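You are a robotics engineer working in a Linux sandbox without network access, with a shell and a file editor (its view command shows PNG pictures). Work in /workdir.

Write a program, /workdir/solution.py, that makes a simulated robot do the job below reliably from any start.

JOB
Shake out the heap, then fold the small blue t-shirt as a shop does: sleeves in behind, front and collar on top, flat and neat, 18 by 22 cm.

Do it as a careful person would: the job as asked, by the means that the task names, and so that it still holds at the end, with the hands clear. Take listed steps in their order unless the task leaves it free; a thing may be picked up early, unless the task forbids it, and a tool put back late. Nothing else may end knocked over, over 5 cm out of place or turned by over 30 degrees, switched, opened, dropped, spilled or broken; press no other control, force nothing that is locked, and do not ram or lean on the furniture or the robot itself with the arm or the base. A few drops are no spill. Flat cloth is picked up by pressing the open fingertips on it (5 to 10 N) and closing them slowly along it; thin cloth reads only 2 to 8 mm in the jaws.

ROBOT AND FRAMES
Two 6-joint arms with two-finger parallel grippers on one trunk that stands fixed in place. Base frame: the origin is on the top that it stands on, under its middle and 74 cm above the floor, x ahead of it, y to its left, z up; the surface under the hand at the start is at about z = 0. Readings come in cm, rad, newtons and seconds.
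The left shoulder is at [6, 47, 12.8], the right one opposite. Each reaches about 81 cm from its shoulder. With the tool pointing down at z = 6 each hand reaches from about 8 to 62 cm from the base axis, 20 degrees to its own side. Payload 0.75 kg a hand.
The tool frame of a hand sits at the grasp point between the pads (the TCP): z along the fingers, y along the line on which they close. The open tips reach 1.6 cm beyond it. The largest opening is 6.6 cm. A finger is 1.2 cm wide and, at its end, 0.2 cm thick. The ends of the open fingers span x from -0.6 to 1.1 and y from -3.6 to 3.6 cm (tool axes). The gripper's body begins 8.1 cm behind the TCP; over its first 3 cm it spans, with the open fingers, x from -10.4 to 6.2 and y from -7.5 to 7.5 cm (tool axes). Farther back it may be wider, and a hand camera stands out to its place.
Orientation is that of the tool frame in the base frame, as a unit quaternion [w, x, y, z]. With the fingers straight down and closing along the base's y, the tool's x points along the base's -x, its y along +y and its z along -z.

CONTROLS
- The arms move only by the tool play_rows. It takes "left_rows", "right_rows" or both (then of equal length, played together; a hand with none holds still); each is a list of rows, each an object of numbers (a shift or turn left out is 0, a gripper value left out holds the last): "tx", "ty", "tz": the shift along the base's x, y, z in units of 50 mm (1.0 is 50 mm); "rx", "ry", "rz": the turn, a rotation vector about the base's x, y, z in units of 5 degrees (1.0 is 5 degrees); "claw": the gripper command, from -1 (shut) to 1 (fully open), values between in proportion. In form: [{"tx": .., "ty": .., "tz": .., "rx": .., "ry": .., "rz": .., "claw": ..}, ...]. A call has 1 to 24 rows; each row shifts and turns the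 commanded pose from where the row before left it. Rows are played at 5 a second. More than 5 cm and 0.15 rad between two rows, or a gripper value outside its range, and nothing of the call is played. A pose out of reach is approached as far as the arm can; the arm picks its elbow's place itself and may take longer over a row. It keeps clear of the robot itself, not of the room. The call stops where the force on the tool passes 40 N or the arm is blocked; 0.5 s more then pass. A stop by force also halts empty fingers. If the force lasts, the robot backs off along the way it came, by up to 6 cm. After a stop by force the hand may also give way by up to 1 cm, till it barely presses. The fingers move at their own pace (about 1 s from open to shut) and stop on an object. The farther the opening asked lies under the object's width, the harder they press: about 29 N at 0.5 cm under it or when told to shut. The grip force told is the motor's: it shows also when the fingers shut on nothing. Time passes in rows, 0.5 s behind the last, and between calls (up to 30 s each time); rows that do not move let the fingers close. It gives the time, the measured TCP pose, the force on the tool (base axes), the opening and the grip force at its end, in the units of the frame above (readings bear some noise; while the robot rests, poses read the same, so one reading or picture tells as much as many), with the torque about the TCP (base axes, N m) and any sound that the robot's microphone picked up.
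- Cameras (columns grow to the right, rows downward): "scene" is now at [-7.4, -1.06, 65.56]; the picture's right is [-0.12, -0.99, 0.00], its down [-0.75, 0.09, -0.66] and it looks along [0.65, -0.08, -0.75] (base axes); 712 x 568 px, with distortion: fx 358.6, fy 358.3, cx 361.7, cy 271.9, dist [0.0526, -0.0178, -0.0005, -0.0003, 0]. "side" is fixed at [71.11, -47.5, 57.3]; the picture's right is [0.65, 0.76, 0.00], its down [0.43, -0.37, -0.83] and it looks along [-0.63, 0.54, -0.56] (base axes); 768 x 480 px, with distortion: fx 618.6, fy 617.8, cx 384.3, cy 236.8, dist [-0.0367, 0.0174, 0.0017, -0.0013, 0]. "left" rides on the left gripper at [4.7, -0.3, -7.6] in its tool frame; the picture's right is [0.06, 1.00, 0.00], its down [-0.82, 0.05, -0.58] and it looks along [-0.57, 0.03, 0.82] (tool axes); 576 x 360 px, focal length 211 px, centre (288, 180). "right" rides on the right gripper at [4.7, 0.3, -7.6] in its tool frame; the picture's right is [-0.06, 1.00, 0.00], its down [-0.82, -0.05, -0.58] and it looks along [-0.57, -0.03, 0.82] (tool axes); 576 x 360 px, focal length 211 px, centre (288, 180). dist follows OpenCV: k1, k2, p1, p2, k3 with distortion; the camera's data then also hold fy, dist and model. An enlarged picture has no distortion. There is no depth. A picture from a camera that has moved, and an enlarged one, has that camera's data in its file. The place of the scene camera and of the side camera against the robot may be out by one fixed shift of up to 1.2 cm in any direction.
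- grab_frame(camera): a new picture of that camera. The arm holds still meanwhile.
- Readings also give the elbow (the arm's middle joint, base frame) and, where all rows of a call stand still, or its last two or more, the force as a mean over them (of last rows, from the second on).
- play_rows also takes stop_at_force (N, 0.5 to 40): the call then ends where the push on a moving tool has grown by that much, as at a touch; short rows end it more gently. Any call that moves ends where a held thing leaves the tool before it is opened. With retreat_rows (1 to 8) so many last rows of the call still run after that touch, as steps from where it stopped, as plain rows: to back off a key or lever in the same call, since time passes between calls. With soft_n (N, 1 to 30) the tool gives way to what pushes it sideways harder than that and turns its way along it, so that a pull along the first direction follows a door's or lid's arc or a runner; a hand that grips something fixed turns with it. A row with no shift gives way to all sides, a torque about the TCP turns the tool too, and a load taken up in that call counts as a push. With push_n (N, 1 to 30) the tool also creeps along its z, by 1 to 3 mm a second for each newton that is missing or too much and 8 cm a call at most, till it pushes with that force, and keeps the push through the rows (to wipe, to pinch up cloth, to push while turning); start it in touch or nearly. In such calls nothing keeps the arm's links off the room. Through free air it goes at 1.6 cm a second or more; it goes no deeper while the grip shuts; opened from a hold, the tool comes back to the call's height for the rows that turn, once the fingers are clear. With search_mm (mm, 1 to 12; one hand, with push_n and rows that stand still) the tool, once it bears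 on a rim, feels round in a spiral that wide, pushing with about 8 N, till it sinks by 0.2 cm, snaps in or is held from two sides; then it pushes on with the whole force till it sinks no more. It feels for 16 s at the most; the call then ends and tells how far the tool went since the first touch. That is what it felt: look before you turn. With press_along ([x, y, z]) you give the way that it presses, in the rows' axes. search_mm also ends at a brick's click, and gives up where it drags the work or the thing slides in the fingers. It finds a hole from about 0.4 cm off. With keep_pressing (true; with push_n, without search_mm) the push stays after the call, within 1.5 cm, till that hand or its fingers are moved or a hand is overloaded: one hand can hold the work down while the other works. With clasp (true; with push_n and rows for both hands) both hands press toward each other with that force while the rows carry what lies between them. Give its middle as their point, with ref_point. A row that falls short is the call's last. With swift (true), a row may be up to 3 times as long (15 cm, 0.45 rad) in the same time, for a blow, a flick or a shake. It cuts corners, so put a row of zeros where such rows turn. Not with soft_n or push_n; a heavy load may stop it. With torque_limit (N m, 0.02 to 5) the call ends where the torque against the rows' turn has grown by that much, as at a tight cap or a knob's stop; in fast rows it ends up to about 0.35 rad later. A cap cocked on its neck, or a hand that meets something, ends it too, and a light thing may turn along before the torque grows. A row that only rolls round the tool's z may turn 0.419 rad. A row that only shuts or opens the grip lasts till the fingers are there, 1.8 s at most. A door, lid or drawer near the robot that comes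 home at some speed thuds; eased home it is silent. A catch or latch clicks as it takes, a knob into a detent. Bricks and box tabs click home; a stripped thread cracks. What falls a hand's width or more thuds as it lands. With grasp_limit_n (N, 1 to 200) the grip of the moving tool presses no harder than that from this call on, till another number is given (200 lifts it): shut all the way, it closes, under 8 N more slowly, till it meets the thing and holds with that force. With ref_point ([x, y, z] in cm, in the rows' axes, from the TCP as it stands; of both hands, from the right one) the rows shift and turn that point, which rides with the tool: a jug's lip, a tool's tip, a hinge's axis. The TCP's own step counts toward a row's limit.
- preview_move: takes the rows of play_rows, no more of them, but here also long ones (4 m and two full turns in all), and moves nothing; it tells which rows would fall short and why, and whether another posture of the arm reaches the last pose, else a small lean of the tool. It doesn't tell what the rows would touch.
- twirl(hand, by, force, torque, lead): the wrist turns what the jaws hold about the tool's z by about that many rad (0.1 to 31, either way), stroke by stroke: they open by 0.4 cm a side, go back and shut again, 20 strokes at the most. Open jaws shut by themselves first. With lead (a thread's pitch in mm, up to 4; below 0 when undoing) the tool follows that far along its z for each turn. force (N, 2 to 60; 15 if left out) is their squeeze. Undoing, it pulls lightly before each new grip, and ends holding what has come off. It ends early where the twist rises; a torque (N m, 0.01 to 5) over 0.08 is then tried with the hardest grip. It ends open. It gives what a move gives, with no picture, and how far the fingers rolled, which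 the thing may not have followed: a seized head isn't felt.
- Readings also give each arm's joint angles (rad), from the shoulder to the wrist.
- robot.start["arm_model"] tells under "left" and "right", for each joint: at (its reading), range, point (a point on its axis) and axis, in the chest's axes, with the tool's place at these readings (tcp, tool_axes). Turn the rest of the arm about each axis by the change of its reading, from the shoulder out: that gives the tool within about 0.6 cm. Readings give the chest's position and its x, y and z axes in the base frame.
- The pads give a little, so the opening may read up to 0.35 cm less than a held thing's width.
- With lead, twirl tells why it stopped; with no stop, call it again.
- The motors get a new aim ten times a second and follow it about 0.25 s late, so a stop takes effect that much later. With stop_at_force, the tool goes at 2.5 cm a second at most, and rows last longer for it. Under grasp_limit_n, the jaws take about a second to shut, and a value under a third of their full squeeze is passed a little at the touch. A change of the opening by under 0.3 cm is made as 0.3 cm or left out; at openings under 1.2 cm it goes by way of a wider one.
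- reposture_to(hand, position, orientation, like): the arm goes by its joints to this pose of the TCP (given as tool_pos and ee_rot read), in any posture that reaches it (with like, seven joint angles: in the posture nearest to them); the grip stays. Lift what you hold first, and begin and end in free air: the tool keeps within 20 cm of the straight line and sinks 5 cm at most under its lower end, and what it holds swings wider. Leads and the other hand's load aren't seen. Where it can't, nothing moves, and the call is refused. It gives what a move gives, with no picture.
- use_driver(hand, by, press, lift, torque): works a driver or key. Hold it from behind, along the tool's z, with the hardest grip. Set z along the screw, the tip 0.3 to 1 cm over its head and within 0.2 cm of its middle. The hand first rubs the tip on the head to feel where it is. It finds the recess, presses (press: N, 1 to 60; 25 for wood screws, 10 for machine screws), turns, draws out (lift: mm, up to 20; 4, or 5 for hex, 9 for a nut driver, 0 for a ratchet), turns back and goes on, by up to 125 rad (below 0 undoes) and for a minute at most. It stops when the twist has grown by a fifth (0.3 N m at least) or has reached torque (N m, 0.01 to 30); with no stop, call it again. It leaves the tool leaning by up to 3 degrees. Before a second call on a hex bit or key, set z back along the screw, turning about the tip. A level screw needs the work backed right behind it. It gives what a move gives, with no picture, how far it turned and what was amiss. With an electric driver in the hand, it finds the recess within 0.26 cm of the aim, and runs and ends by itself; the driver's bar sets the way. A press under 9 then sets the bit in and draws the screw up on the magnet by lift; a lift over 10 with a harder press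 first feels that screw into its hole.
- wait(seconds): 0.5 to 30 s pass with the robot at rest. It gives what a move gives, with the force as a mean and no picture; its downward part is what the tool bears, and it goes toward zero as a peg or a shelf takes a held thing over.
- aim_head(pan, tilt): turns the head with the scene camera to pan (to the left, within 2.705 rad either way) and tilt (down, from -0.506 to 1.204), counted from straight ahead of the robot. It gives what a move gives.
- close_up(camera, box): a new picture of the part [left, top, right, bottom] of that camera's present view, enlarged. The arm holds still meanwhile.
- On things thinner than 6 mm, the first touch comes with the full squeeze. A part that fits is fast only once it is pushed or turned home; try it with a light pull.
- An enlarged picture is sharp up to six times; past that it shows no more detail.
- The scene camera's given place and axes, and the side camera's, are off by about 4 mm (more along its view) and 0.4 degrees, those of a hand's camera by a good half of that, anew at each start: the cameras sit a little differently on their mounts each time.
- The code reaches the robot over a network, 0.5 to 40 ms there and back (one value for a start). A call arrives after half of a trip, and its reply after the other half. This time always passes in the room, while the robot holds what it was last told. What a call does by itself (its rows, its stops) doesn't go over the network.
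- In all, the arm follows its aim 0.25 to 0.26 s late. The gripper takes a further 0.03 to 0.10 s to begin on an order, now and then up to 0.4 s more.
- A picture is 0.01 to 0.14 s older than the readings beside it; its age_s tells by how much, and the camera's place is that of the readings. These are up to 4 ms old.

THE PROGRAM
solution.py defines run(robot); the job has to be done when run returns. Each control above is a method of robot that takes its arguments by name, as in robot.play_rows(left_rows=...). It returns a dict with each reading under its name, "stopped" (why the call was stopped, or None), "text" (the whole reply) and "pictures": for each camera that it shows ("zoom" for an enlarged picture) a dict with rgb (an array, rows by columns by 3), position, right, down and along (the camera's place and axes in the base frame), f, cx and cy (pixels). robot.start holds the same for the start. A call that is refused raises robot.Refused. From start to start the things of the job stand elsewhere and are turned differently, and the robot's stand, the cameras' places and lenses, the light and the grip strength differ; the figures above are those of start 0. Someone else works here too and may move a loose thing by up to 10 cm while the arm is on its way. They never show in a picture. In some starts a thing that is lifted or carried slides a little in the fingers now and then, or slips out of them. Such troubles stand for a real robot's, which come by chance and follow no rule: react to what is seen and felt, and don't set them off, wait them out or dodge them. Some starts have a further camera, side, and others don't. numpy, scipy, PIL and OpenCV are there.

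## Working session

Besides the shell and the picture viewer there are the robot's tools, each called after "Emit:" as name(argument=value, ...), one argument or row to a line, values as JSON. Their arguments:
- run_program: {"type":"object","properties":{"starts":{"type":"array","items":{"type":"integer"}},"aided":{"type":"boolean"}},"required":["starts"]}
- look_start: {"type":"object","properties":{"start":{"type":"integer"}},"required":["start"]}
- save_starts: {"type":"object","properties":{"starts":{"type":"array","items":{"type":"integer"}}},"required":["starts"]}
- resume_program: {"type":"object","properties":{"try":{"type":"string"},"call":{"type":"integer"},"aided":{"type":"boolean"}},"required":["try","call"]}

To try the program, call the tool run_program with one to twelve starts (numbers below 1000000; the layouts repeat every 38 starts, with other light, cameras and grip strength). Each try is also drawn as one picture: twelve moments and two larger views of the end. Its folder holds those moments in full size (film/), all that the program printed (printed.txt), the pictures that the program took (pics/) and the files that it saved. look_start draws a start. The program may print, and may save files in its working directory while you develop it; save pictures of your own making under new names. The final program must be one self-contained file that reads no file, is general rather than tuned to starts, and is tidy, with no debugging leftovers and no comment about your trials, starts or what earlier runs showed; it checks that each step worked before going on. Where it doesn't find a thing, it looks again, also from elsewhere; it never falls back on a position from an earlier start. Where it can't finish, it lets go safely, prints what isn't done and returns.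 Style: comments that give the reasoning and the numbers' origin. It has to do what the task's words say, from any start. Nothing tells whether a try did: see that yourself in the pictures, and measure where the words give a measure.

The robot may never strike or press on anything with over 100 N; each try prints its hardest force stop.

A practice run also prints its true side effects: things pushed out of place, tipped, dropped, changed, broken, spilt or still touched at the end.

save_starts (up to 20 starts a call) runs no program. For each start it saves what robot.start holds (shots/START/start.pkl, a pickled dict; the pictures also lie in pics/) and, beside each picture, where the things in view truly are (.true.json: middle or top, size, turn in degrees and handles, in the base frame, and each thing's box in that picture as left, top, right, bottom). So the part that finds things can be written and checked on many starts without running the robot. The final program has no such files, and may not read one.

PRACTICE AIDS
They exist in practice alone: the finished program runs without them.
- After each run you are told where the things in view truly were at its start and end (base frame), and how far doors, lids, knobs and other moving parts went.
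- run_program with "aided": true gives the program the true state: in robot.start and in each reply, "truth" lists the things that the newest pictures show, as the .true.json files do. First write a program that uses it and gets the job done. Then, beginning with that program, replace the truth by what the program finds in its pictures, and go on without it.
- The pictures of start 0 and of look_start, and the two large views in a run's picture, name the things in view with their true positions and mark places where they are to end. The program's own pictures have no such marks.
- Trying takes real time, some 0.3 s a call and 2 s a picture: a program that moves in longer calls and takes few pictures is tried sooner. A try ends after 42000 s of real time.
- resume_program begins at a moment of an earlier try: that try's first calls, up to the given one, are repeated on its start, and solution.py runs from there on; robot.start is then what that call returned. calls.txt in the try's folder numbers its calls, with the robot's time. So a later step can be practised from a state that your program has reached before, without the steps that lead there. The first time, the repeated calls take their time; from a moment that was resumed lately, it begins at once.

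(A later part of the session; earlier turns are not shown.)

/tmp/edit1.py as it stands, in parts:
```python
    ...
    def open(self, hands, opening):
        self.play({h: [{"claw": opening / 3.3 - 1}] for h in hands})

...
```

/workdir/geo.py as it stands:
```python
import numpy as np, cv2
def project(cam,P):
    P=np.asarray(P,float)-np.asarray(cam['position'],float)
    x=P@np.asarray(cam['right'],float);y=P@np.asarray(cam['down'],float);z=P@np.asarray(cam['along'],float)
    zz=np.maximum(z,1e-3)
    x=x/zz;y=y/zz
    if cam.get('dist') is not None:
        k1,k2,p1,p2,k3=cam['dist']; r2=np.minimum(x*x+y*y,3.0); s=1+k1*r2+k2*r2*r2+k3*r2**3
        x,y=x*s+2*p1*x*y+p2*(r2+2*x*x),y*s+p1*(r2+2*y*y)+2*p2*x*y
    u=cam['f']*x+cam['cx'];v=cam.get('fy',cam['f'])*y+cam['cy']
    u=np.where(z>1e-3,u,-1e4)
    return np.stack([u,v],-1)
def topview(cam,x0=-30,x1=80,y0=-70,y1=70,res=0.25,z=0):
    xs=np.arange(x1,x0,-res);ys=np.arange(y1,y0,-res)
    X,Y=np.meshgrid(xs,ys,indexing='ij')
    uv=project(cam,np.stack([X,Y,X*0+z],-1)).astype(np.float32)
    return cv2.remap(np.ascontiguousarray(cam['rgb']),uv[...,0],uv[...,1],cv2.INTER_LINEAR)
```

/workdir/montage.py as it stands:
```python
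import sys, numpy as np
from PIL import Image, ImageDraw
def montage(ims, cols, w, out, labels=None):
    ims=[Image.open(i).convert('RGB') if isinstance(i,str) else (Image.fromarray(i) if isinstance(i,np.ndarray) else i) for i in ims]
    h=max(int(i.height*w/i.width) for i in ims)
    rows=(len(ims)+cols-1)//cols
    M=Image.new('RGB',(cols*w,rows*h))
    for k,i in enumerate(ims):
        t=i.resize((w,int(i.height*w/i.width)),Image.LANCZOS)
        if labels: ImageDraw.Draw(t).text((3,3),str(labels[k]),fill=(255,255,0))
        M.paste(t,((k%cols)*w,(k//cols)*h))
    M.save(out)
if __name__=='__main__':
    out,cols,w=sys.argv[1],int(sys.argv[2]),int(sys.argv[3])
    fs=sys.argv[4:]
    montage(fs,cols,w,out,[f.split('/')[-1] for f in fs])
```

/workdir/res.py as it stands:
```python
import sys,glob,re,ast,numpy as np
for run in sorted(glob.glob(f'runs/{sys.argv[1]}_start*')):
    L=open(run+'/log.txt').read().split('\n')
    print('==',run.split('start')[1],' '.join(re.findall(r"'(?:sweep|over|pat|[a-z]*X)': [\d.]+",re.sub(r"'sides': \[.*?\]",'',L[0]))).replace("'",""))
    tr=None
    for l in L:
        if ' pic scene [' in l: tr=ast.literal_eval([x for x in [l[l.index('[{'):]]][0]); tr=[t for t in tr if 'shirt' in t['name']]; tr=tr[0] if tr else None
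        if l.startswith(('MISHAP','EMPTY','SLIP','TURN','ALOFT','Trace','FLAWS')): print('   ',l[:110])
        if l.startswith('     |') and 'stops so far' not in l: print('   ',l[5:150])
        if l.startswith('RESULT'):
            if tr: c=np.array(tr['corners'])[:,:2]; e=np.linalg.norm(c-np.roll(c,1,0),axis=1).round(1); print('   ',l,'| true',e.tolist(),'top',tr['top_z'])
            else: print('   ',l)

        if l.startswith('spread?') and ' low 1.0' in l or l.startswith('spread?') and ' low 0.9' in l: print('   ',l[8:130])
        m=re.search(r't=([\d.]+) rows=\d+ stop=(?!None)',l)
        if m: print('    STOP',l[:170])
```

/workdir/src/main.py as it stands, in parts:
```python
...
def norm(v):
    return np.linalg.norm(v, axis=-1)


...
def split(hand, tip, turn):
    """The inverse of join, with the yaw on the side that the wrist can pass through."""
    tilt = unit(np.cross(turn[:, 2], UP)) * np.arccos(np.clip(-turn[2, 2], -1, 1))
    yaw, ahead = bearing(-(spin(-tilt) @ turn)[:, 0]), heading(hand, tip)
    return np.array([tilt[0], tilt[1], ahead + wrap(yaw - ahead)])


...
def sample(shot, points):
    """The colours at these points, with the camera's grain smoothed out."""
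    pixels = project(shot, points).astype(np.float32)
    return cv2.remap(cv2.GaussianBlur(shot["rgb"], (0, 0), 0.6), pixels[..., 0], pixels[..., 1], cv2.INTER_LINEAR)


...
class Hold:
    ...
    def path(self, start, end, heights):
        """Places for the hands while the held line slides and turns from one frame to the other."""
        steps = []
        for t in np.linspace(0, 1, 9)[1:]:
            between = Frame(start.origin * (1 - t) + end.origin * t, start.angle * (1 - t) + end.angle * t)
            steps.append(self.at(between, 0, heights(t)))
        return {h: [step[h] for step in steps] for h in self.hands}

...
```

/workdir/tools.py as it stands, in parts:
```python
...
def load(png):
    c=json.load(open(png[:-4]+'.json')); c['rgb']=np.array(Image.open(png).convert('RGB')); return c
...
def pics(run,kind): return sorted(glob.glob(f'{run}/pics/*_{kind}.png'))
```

```bash
cd /workdir && python3 res.py 018 2>&1 | cut -c1-170 | head -48; cat seq.py | head -30
```

```text
== 403 
    [7.13, 0.72, 0.0] -1.17 width 30.1 length 42.99 low 0.97 high 1.0 sleeves [24.52, 23.68]
    [7.75, 2.64, 0.0] -2.31 width 31.17 length 43.47 low 1.0 high 1.0 sleeves [24.49, 24.12]
    RESULT 18.81 21.08 fill 0.96 fish 36.4 post 10.4 | true [18.2, 17.0, 21.0, 17.7] top 3.3
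    FLAWS []
== 405 
    [10.03, -3.77, 0.0] 1.91 width 40.71 length 45.12 low 0.99 high 0.9 sleeves [22.19, 24.35]
    [11.61, -1.43, 0.0] 0.04 width 32.11 length 43.19 low 1.0 high 1.0 sleeves [19.81, 18.79]
    RESULT 17.84 22.15 fill 0.98 fish 35.68 post 10.85 | true [20.0, 17.3, 21.4, 16.6] top 3.3
    FLAWS []
== 407 
    TURN
    [9.81, 4.59, 0.0] 0.06 width 32.2 length 43.59 low 1.0 high 1.0 sleeves [19.97, 20.43]
    RESULT 16.73 22.37 fill 0.96 fish 33.4 post 10.67 | true [16.4, 20.7, 14.1, 22.2] top 3.5
    FLAWS []
== 414 
    [6.09, -0.48, 0.0] 6.59 width 27.92 length 42.89 low 0.98 high 0.99 sleeves [15.46, 24.02]
    [6.54, -0.95, 0.0] 2.69 width 31.32 length 41.87 low 1.0 high 1.0 sleeves [22.61, 19.93]
    MISHAP the shirt's edges are hidden
    | left hand out of reach, approached as far as the arm can: row 16 (row 16: the arm would meet the robot's body; short by 0.7 cm and 0.0 rad)
    [5.94, -0.36, 0.0] 0.47 width 31.17 length 41.12 low 1.0 high 1.0 sleeves [23.49, 21.33]
    EMPTY ['right']
    RESULT 19.15 21.4 fill 0.95 fish 37.64 post 10.58 | true [19.0, 17.9, 16.9, 21.1] top 3.4
    FLAWS []
== 417 
    TURN
    ALOFT
== 420 
    EMPTY ['right']
    EMPTY ['right']
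    EMPTY ['right']
    MISHAP the shirt shows no free end
    ALOFT
    ALOFT
== 421 
    [10.66, -1.8, 0.0] -0.33 width 31.54 length 44.72 low 1.0 high 1.0 sleeves [23.99, 24.4]
    RESULT 17.89 23.0 fill 0.95 fish 34.28 post 9.23 | true [19.4, 17.3, 20.8, 17.2] top 3.4
    FLAWS []
== 425 
    TURN
    [10.78, -0.17, 0.0] 3.2 width 31.51 length 45.5 low 1.0 high 1.0 sleeves [18.16, 24.55]
    RESULT 17.93 21.99 fill 0.97 fish 36.08 post 11.91 | true [17.1, 20.2, 16.4, 18.0] top 3.6
    FLAWS []
== 440 
    STOP   [90] t=106.2 rows=15 stop=stopped in row 4 (right hand): the force on the tool passed its limit at 40 N (the readings are from after the stop); the commanded p
    | stopped in row 4 (right hand): the force on the tool passed its limit at 40 N (the readings are from after the stop); the commanded pose is now
    [4.92, -0.49, 0.0] 1.04 width 32.02 length 32.87 low 1.0 high 1.0 sleeves [22.14, 19.25]
    RESULT 23.53 23.39 fill 0.89 fish 30.24 post 7.4 | true [17.9, 21.0, 19.7, 18.6] top 3.9
"""seq.py RUNPREFIX starts... : one row per start with the top views at each look (zoom)"""
import sys,glob,re,numpy as np,cv2
from tools import *
from PIL import Image
pre=sys.argv[1]; rows=[]
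for s in sys.argv[2:]:
    run=f'runs/{pre}_start{s}'
    z=pics(run,'zoom')[1:]
    ims=[tv(load(p),0,58,-30,26,0.25,0.5,10) for p in z]
    for im,p in zip(ims,z): cv2.putText(im,s+' '+p.split('/')[-1][:3],(140,14),0,0.5,(255,255,0),2)
    rows+=[ims[i:i+9] for i in range(0,len(ims),9)]
n=max(len(r) for r in rows)
Image.fromarray(np.vstack([np.hstack(r+[r[0]*0]*(n-len(r))) for r in rows])).save('v/seq.png')
```

View /workdir/v/ends.png

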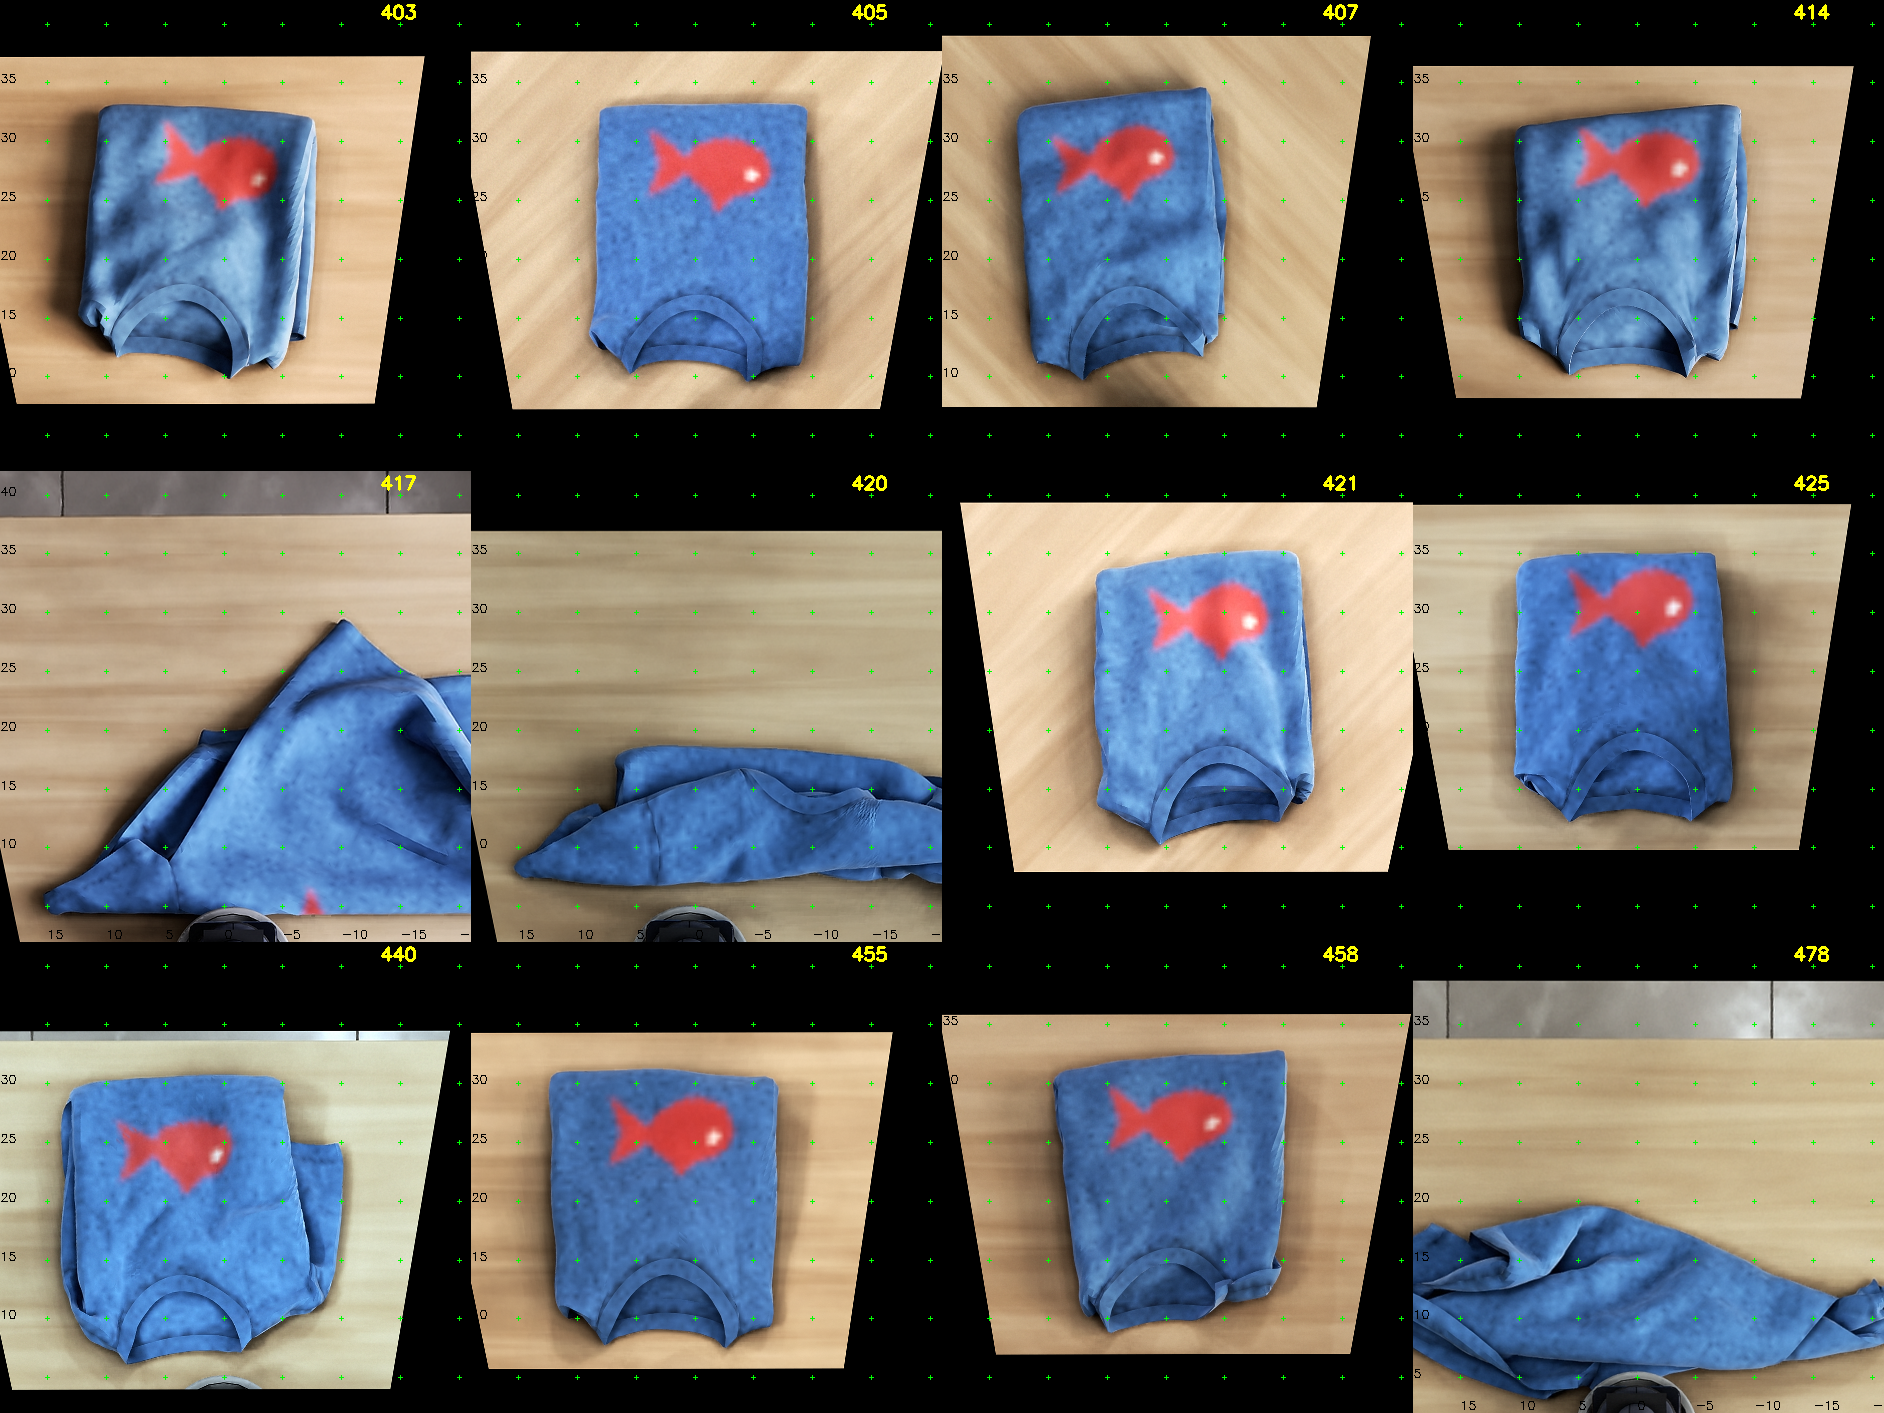

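```bash
cd /workdir && for s in 417 420; do echo "=== $s"; python3 - $s <<'EOF'
import sys,re,ast,numpy as np
L=open(f'runs/018_start{sys.argv[1]}/log.txt').read().split('\n')
for i,l in enumerate(L):
    if l.startswith('hang span') and not any(x.startswith('hang') for x in L[i+1:i+5]):
        try:
            tr=[t for t in ast.literal_eval(L[i-1][L[i-1].index('[{'):]) if 'shirt' in t['name']][0]
            j=max(j for j in range(i) if 'rows=' in L[j]); tips=[np.array(ast.literal_eval(t)) for t in re.findall(r'[LR] (\[.*?\])',L[j])]
            marks=dict(zip(['H1','H2','C1','C2'],tr['own_corners'])); marks['N']=tr['neck']
            lab=[min((round(float(np.linalg.norm(np.array(p)-t))),n) for n,p in marks.items()) for t in tips]
            print('  ',re.search(r't=\S+',L[j]).group(),lab,l[5:])
        except Exception as e: print('  ',l)
    elif l.startswith(('==','regrasp','EMPTY','MISHAP','TURN','ALOFT','SLIP','spread','look area')): print(l[:110])
EOF
done; python3 seq.py 018 417 420
```

```text
=== 417
look area 303.64 fish 0.0
spread? [4.55, -25.04, 0.0] -6.42 width 16.7 length 18.4 low 0.53 high 0.16 sleeves [12.19, 10.39]
== tips
   t=16.7 [(4, 'N'), (7, 'C2')] span 18.15 sag 0.8 length 14.8 aside 0.4 fish False square False
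look area 320.88 fish 0.4
regrasp left [26.04, -6.07, 0.0]
   t=33.5 [(2, 'H1'), (7, 'C2')] span 20.62 sag 1.6 length 45.6 aside -9.5 fish True square False
look area 325.96 fish 1.04
regrasp right [32.52, -9.25, 0.0]
   t=52.5 [(1, 'H1'), (1, 'C1')] span 45.12 sag 5.0 length 33.8 aside 12.6 fish False square False
look area 711.6 fish 0.0
regrasp left [26.23, 5.16, 0.0]
   t=66.8 [(1, 'C2'), (2, 'C1')] span 40.74 sag 4.0 length 41.0 aside -15.8 fish True square False
look area 767.12 fish 1.2
== hem
   t=82.0 [(1, 'H1'), (1, 'H2')] span 30.22 sag -0.0 length 44.8 aside 3.5 fish False square True
TURN
look area 806.04 fish 2.84
== hem
   t=111.4 [(1, 'H2'), (1, 'H1')] span 28.98 sag 0.4 length 40.4 aside -10.6 fish True square True
look area 1061.16 fish 0.0
== tips
   t=132.3 [(1, 'C1'), (2, 'H2')] span 34.2 sag -0.8 length 38.2 aside 8.6 fish True square False
look area 787.2 fish 0.0
regrasp left [37.92, 2.92, 0.0]
   t=147.0 [(1, 'C2'), (2, 'H2')] span 41.4 sag 3.4 length 36.6 aside -8.6 fish False square False
look area 575.8 fish 0.0
regrasp right [26.08, -14.63, 0.0]
   t=163.9 [(0, 'C2'), (2, 'C1')] span 37.28 sag 3.2 length 40.4 aside 11.2 fish True square False
look area 758.64 fish 0.0
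== hem
   t=179.9 [(1, 'H1'), (2, 'H2')] span 29.4 sag 0.6 length 46.4 aside 3.2 fish False square False
look area 548.12 fish 26.8
regrasp right [31.9, -14.64, 0.0]
   t=198.1 [(1, 'H1'), (4, 'N')] span 43.01 sag 3.8 length 32.0 aside 10.7 fish True square False
look area 688.92 fish 15.72
regrasp right [20.24, -27.53, 0.0]
   t=211.6 [(1, 'H1'), (4, 'C1')] span 44.83 sag 3.6 length 25.6 aside -25.0 fish False square False
look area 514.88 fish 0.0
regrasp left [24.7, -3.98, 0.0]
   t=228.6 [(2, 'H2'), (4, 'C1')] span 29.98 sag 2.4 length 47.4 aside -3.9 fish False square False
look area 472.4 fish 0.0
regrasp right [30.52, -8.49, 0.0]
   t=246.6 [(2, 'H2'), (1, 'C2')] span 41.08 sag 3.8 length 37.2 aside 10.3 fish True square False
look area 609.24 fish 0.0
regrasp left [23.72, 5.48, 0.0]
   t=263.3 [(0, 'C1'), (1, 'C2')] span 42.76 sag 3.8 length 38.0 aside -11.3 fish False square True
look area 809.44 fish 0.0
ALOFT
look area 454.96 fish 0.0
spread? [7.6, -8.18, 0.0] -1.26 width 42.07 length 12.3 low 0.56 high 0.32 sleeves [24.83, 21.75]
== tips
   t=288.6 [(2, 'C1'), (1, 'H1')] span 41.39 sag 3.0 length 24.0 aside -2.8 fish True square False
look area 660.48 fish 1.36
look area 734.68 fish 1.36
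spread? [5.56, -1.31, 0.0] -38.17 width 23.01 length 32.59 low 0.79 high 0.38 sleeves [14.53, 21.54]
=== 420
look area 306.36 fish 0.0
spread? [11.77, -26.05, 0.0] -4.21 width 17.28 length 17.12 low 0.5 high 0.6 sleeves [12.85, 9.85]
== tips
   t=20.6 [(5, 'N'), (8, 'C2')] span 24.04 sag 3.6 length 37.2 aside -3.0 fish False square True
look area 670.24 fish 2.6
regrasp right [34.62, -13.16, 0.0]
   t=33.3 [(5, 'N'), (8, 'H2')] span 35.74 sag 3.6 length 35.8 aside 11.1 fish True square False
look area 574.96 fish 6.04
regrasp left [23.12, 1.75, 0.0]
   t=52.4 [(1, 'C2'), (8, 'H2')] span 36.85 sag 4.0 length 39.0 aside 3.0 fish False square False
look area 391.12 fish 0.0
regrasp left [18.1, -0.24, 0.0]
   t=69.5 [(2, 'N'), (7, 'H2')] span 33.13 sag 3.2 length 34.4 aside 11.6 fish True square False
look area 204.56 fish 2.24
regrasp right [18.65, 1.7, 0.0]
   t=85.3 [(2, 'N'), (4, 'C2')] span 15.73 sag -0.0 length 48.2 aside -1.5 fish False square False
look area 163.64 fish 0.0
regrasp right [20.41, -22.4, 0.0]
EMPTY ['right']
EMPTY ['right']
EMPTY ['right']
   t=116.5 [(2, 'N')] span 0.0 sag -0.6 length 54.2 aside -1.8 fish False square False
look area 73.0 fish 1.32
MISHAP the shirt shows no free end
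ALOFT
look area 245.64 fish 10.08
spread? [3.91, -4.7, 0.0] -7.38 width 13.62 length 19.37 low 0.45 high 0.11 sleeves [11.14, 8.2]
== tips
   t=142.5 [(2, 'H1'), (10, 'H2')] span 15.52 sag 1.4 length 36.0 aside -11.8 fish False square False
look area 318.4 fish 0.0
regrasp left [25.31, -0.3, 0.0]
   t=158.8 [(1, 'C2'), (9, 'H2')] span 24.75 sag 2.4 length 28.2 aside -6.1 fish False square False
look area 350.64 fish 0.0
regrasp right [23.31, -13.26, 0.0]
   t=180.6 [(1, 'C2'), (5, 'N')] span 26.64 sag 1.0 length 47.2 aside -11.4 fish True square False
look area 359.12 fish 0.0
regrasp right [24.66, -20.27, 0.0]
   t=197.7 [(1, 'C2'), (1, 'H2')] span 40.3 sag 3.6 length 29.6 aside -15.3 fish False square False
look area 459.84 fish 0.0
regrasp left [24.53, -11.27, 0.0]
   t=212.5 [(2, 'H1'), (2, 'H2')] span 23.72 sag 0.6 length 46.0 aside 4.2 fish False square True
look area 509.04 fish 0.0
regrasp left [24.68, 2.04, 0.0]
   t=231.6 [(5, 'N'), (2, 'H2')] span 37.12 sag 3.4 length 31.8 aside -0.4 fish True square False
look area 449.56 fish 4.52
regrasp right [27.21, -7.79, 0.0]
   t=246.4 [(6, 'N'), (1, 'C1')] span 27.99 sag 0.2 length 48.0 aside 11.1 fish True square False
look area 550.44 fish 0.0
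regrasp left [26.23, 2.61, 0.0]
   t=265.0 [(2, 'H1'), (1, 'C1')] span 42.01 sag 5.2 length 35.2 aside -3.97 fish False square True
look area 504.56 fish 0.0
regrasp left [26.28, 2.45, 0.0]
   t=279.6 [(1, 'C2'), (1, 'C1')] span 38.36 sag 3.6 length 37.0 aside -3.12 fish True square False
look area 815.44 fish 0.0
ALOFT
look area 397.96 fish 0.0
spread? [8.57, -8.28, 0.0] -3.99 width 31.26 length 10.84 low 0.48 high 0.37 sleeves [23.49, 22.19]
```

View /workdir/v/seq.png

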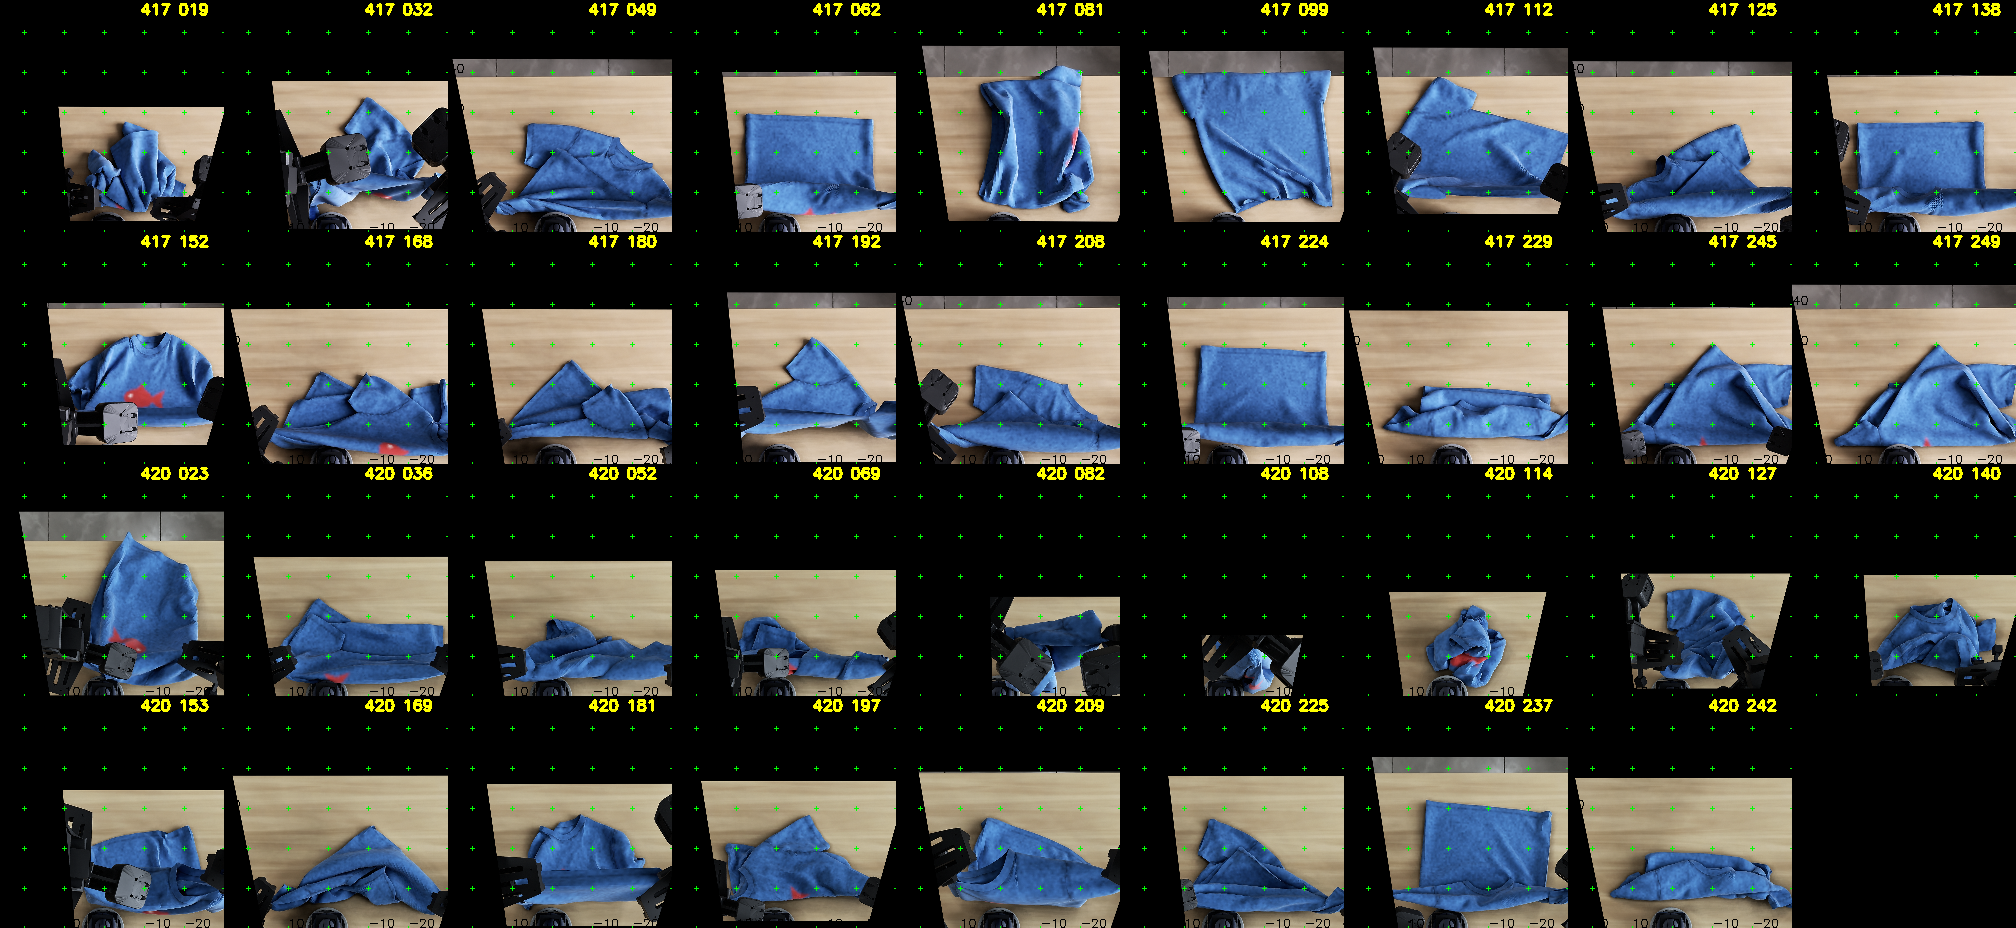

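```bash
cd /workdir && grep -n "" runs/018_start417/log.txt | sed -n '/t=111.4/,/== tips/p' | cut -c1-230 | grep -v "pic scene" | head -24; ls runs/018_start417/pics | grep png | sed -n '38,50p' | tr '\n' ' '; echo; for s in 440 478; do echo "=== $s"; grep "^==\|^regrasp\|^EMPTY\|^MISHAP\|^TURN\|^ALOFT\|^SLIP\|^spread\|^side done\|^fold\|^hauled\|stop=st" runs/018_start$s/log.txt | cut -c1-200; done; python3 seq.py 018 440 478 414
```

```text
148:  [83] t=111.4 rows=2 stop=None L [25.4, 7.5, 46.2] F[0.3, -4.9, 4.9] w0.29 g17.6 R [25.6, -21.5, 46.6] F[0.3, 3.2, 4.2] w0.22 g17.4
150:hang span 28.98 sag 0.4 length 40.4 aside -10.6 fish True square True
151:  to [7.5, 8.5, 1.3] [7.5, -22.5, 1.3]
152:  [85] t=115.4 rows=16 stop=None L [7.7, 9.9, 2.6] F[2.3, -2.0, 0.5] w0.29 g17.9 R [7.6, -23.3, 2.4] F[1.3, 4.2, 1.9] w0.19 g16.7
153:  [86] t=117.0 rows=1 stop=None L [7.6, 9.9, 2.5] F[1.3, 0.0, 1.0] w2.98 g0.1 R [7.6, -23.3, 2.3] F[0.3, -0.5, 1.3] w3.01 g0.0
154:  to [27.0, 35.0, 19.0] [27.0, -35.0, 19.0]
155:  [87] t=120.0 rows=12 stop=None L [26.5, 34.9, 18.8] F[-2.7, 1.1, -2.0] w2.98 g0.1 R [26.4, -35.2, 18.4] F[-1.0, -1.3, -2.9] w3.01 g0.1
156:place [5.5, -7.0, 0.0] 1421.37 bias [0.8, 0.8, 0.0]
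158:look area 1061.16 fish 0.0
159:== tips
084_right.png 085_left.png 091_scene.png 093_scene.png 098_scene.png 099_zoom.png 101_scene.png 102_left.png 103_right.png 109_scene.png 111_scene.png 112_zoom.png 115_scene.png 
=== 440
spread? [6.23, -16.79, 0.0] -24.75 width 16.11 length 21.57 low 0.54 high 0.42 sleeves [9.56, 8.84]
== tips
regrasp left [29.69, 10.23, 0.0]
regrasp left [24.72, 10.29, 0.0]
regrasp right [23.93, -20.74, 0.0]
regrasp right [23.47, -9.46, 0.0]
== hem
  [90] t=106.2 rows=15 stop=stopped in row 4 (right hand): the force on the tool passed its limit at 40 N (the readings are from after the stop); the commanded pose is now the measured one L [7.6, 15.
spread? [4.92, -0.49, 0.0] 1.04 width 32.02 length 32.87 low 1.0 high 1.0 sleeves [22.14, 19.25]
== fold
fold goal [9.1, 0.01] spare 1.44
fold goal [9.1, 0.01] spare -0.2
side done: width 25.01 stray 0.2 lines [12.3, 0.01] [-13.27, 0.07]
fold goal [4.31, 0.01] spare 3.91
fold goal [4.31, 0.01] spare -0.2
side done: width 15.62 stray 2.22 lines [7.35, 0.03] [-7.91, -0.01]
hauled: length 25.56 depth 28.8
=== 478
spread? [6.73, -16.68, 0.0] -25.79 width 16.11 length 21.15 low 0.53 high 0.43 sleeves [9.31, 8.78]
== tips
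regrasp right [26.33, -17.94, 0.0]
regrasp right [25.18, -11.61, 0.0]
== hem
spread? [6.22, 0.26, 0.0] -2.61 width 32.01 length 31.31 low 1.0 high 1.0 sleeves [20.82, 21.52]
== fold
fold goal [9.1, 0.01] spare 2.91
fold goal [9.1, 0.01] spare -0.2
side done: width 24.23 stray 0.61 lines [12.26, -0.01] [-13.49, 0.11]
fold goal [4.37, 0.02] spare 3.9
fold goal [4.37, 0.02] spare 0.91
side done: width 17.71 stray 0.59 lines [9.12, -0.02] [-8.89, 0.01]
EMPTY ['right']
EMPTY ['right']
EMPTY ['right']
MISHAP the sides were not caught
spread? [9.57, 1.49, 0.0] -4.8 width 18.55 length 27.21 low 0.65 high 0.91 sleeves [9.48, 9.4]
== tips
regrasp left [29.95, 0.03, 0.0]
regrasp left [22.95, 3.81, 0.0]
regrasp right [26.59, -4.04, 0.0]
regrasp left [17.09, 13.52, 0.0]
regrasp right [26.3, -1.31, 0.0]
regrasp right [16.44, -17.78, 0.0]
EMPTY ['right']
EMPTY ['right']
EMPTY ['right']
regrasp right [21.19, 0.26, 0.0]
MISHAP the shirt shows no free end
ALOFT
spread? [5.66, 5.98, 0.0] -0.39 width 29.79 length 14.37 low 0.61 high 0.51 sleeves [17.47, 31.14]
```

View /workdir/v/seq.png

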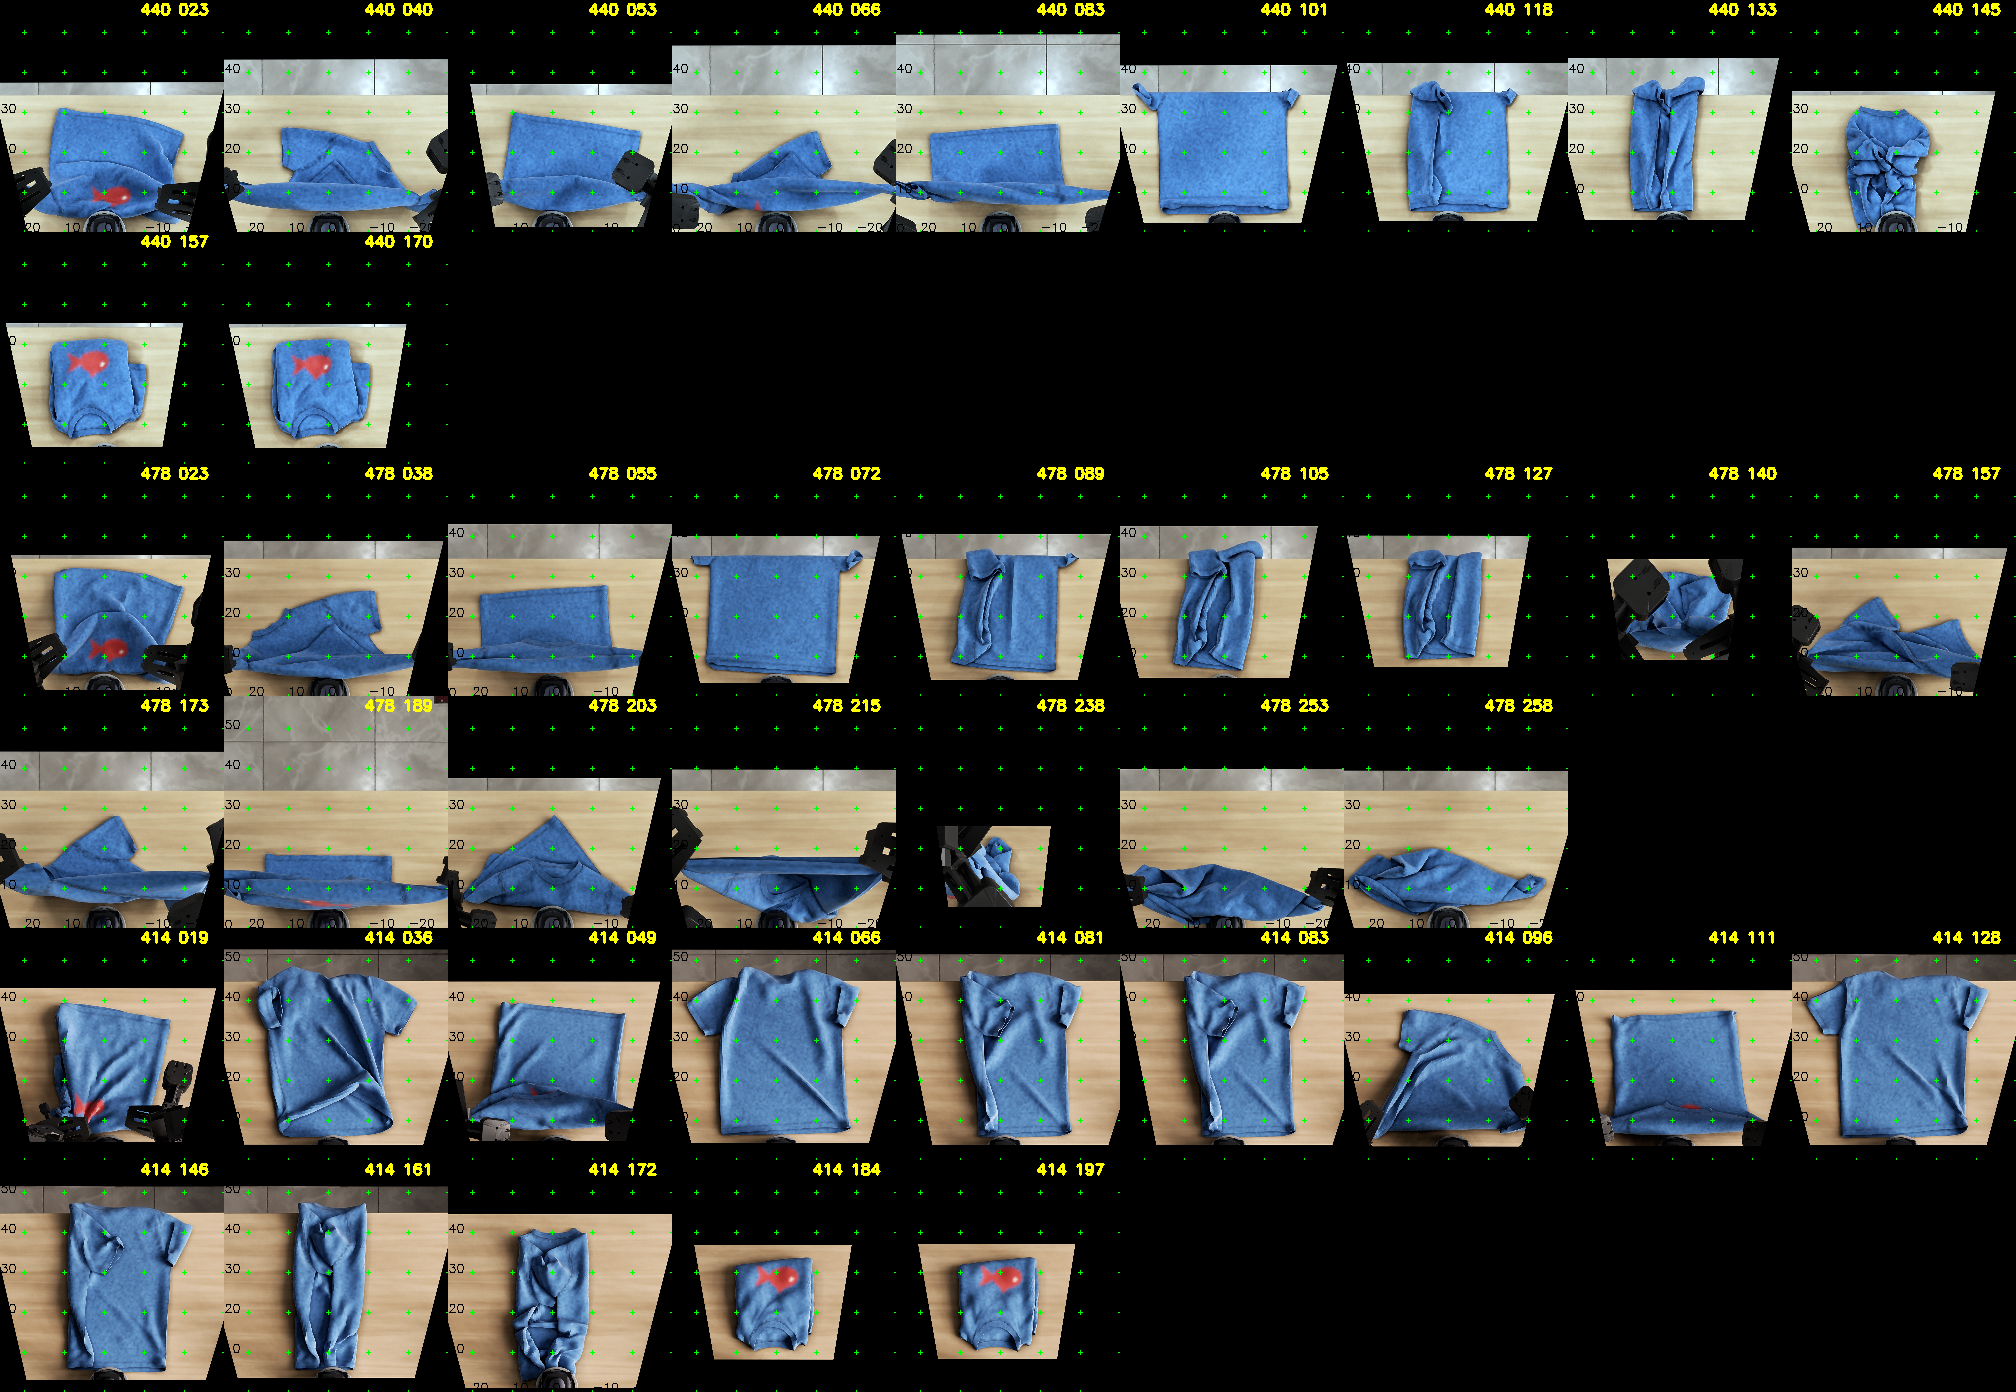

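```bash
cd /workdir && python3 - <<'EOF'
import sys,numpy as np
sys.path.insert(0,'src'); import main as M
from tools import *
print([p.split('/')[-1] for p in pics('runs/018_start414','scene')][14:24])
shot=load('runs/018_start414/pics/080_scene.png')
for x in (15,25,35):
    ys=np.arange(10,16,.4); c=M.sample(shot,np.stack([ys*0+x,ys,ys*0+.5],-1)[None])[0]
    print(x,[tuple(int(v) for v in k) for k in c])
EOF
grep -n "" runs/018_start478/log.txt | sed -n '/side done: width 17.71/,/MISHAP/p' | cut -c1-200 | grep -v "pic "; grep "^place" runs/018_start4{17,20,55,58,40,78,14}/log.txt | awk -F: '!s[$1]++ || 1' | sort -u | cut -c1-100 | awk -F: '{a[$1]=$0} END{for(k in a)print a[k]}'; grep "^table" runs/018_start4{17,20,55,58,40,78,14}/log.txt
```

```text
['065_scene.png', '068_scene.png', '075_scene.png', '080_scene.png', '082_scene.png', '085_scene.png', '093_scene.png', '095_scene.png', '099_scene.png', '106_scene.png']
15 [(140, 108, 77), (149, 115, 83), (156, 122, 89), (164, 130, 95), (167, 132, 96), (170, 135, 99), (173, 140, 103), (176, 141, 104), (178, 144, 106), (178, 144, 107), (178, 144, 108), (176, 143, 106), (178, 144, 106), (180, 146, 109), (184, 152, 115)]
25 [(57, 42, 29), (71, 54, 37), (91, 70, 50), (112, 87, 63), (128, 99, 73), (138, 109, 80), (146, 117, 85), (155, 124, 92), (161, 130, 97), (169, 137, 102), (175, 144, 108), (181, 150, 114), (183, 153, 116), (182, 153, 116), (185, 156, 119)]
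35 [(46, 35, 25), (62, 46, 32), (78, 60, 42), (96, 74, 52), (117, 90, 65), (130, 101, 73), (143, 111, 81), (152, 120, 86), (160, 128, 92), (168, 135, 99), (172, 139, 103), (176, 143, 107), (178, 145, 108), (178, 145, 109), (179, 147, 110)]
179:side done: width 17.71 stray 0.59 lines [9.12, -0.02] [-8.89, 0.01]
180:pinch {'left': [31.4, 6.9], 'right': [29.3, -8.0]} cost 0
181:  turns {'left': [-16.0, -2.0, -83.0], 'right': [24.0, -3.0, 82.0]}
182:  to [31.43, 6.93, 4.0] [29.34, -8.03, 4.0]
183:  [97] t=118.4 rows=7 stop=None L [31.4, 7.5, 4.7] F[1.0, 0.4, 2.2] w3.84 g0.0 R [29.0, -8.7, 4.4] F[0.6, 0.2, 1.6] w3.75 g0.0
186:realign left [31.43, 6.93, 0.0] [0.4, 1.2, 0.0] 0.88
188:realign right [29.34, -8.03, 0.0] [-0.2, 0.0, 0.0] 0.89
189:  to [31.83, 8.13, 0.7] [29.14, -8.03, 0.7]
190:  [101] t=119.8 rows=3 stop=None L [31.8, 8.1, 0.8] F[-0.2, -0.3, 2.8] w3.84 g0.1 R [29.1, -8.0, 0.7] F[-0.5, 0.4, 1.7] w3.75 g0.0
191:  [102] t=126.1 rows=5 stop=None L [31.9, 7.9, 0.7] F[-0.1, -1.7, 7.6] w0.42 g17.4 R [29.7, -8.0, -0.2] F[1.1, -2.2, 8.0] w0.0 g1.6
192:EMPTY ['right']
193:  to [29.73, -7.96, 4.81]
194:  [103] t=127.5 rows=4 stop=None R [29.1, -8.0, 3.7] F[1.1, 2.1, 0.5] w4.44 g0.0
196:realign right [29.34, -8.03, 0.0] [-0.2, -0.2, 0.0] 0.9
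197:  to [29.24, -7.54, 0.7]
198:  [105] t=128.7 rows=3 stop=None R [29.2, -7.5, 1.4] F[0.7, 0.1, 1.8] w4.44 g0.1
199:  [106] t=132.5 rows=8 stop=None R [29.4, -7.2, -0.0] F[-1.8, -0.6, 10.9] w0.0 g9.9
200:EMPTY ['right']
201:  to [29.37, -7.23, 5.0]
202:  [107] t=133.8 rows=4 stop=None R [29.2, -7.6, 3.9] F[0.1, 1.0, 0.7] w4.98 g0.1
204:realign right [29.34, -8.03, 0.0] [-0.2, -0.4, 0.0] 0.89
205:  to [29.33, -7.04, 0.7]
206:  [109] t=135.2 rows=4 stop=None R [29.5, -7.0, 1.6] F[0.7, 0.5, 2.0] w4.98 g0.1
207:  [110] t=139.8 rows=11 stop=None R [29.4, -6.7, 0.1] F[-1.3, 0.4, 8.3] w0.0 g16.4
208:EMPTY ['right']
209:  to [29.38, -6.65, 5.07]
210:  [111] t=141.2 rows=4 stop=None R [29.3, -7.2, 3.9] F[1.2, 1.3, 1.1] w5.64 g0.1
211:MISHAP the sides were not caught
runs/018_start455/log.txt:place [5.5, 0.0, 0.0] 1563.8 bias [0.0, 0.0, 0.0]
runs/018_start420/log.txt:place [5.5, -7.0, 0.0] 1624.36 bias [0.0, 0.0, 0.0]
runs/018_start478/log.txt:place [5.5, 0.0, 0.0] 3151.29 bias [0.0, 0.0, 0.0]
runs/018_start458/log.txt:place [5.5, 0.0, 0.0] 1440.62 bias [-1.3, -0.11, 0.0]
runs/018_start417/log.txt:place [5.5, -7.0, 0.0] 1630.75 bias [0.0, 0.0, 0.0]
runs/018_start414/log.txt:place [5.5, 0.0, 0.0] 502.29 bias [-0.3, 1.0, 0.0]
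runs/018_start440/log.txt:place [5.5, 0.0, 0.0] 3292.9 bias [-0.3, -0.3, 0.0]
runs/018_start417/log.txt:table [(0.0, 85.0), (0.5, 39.2)]
runs/018_start420/log.txt:table [(0.0, 85.0), (0.5, 39.2)]
runs/018_start455/log.txt:table [(0.0, 85.0), (0.0, 39.5)]
runs/018_start458/log.txt:table [(0.0, 85.0), (0.0, 41.3)]
runs/018_start440/log.txt:table [(0.0, 85.0), (0.0, 34.6)]
runs/018_start478/log.txt:table [(0.0, 85.0), (0.0, 34.7)]
runs/018_start414/log.txt:table [(0.0, 85.0), (0.0, 45.1)]
```

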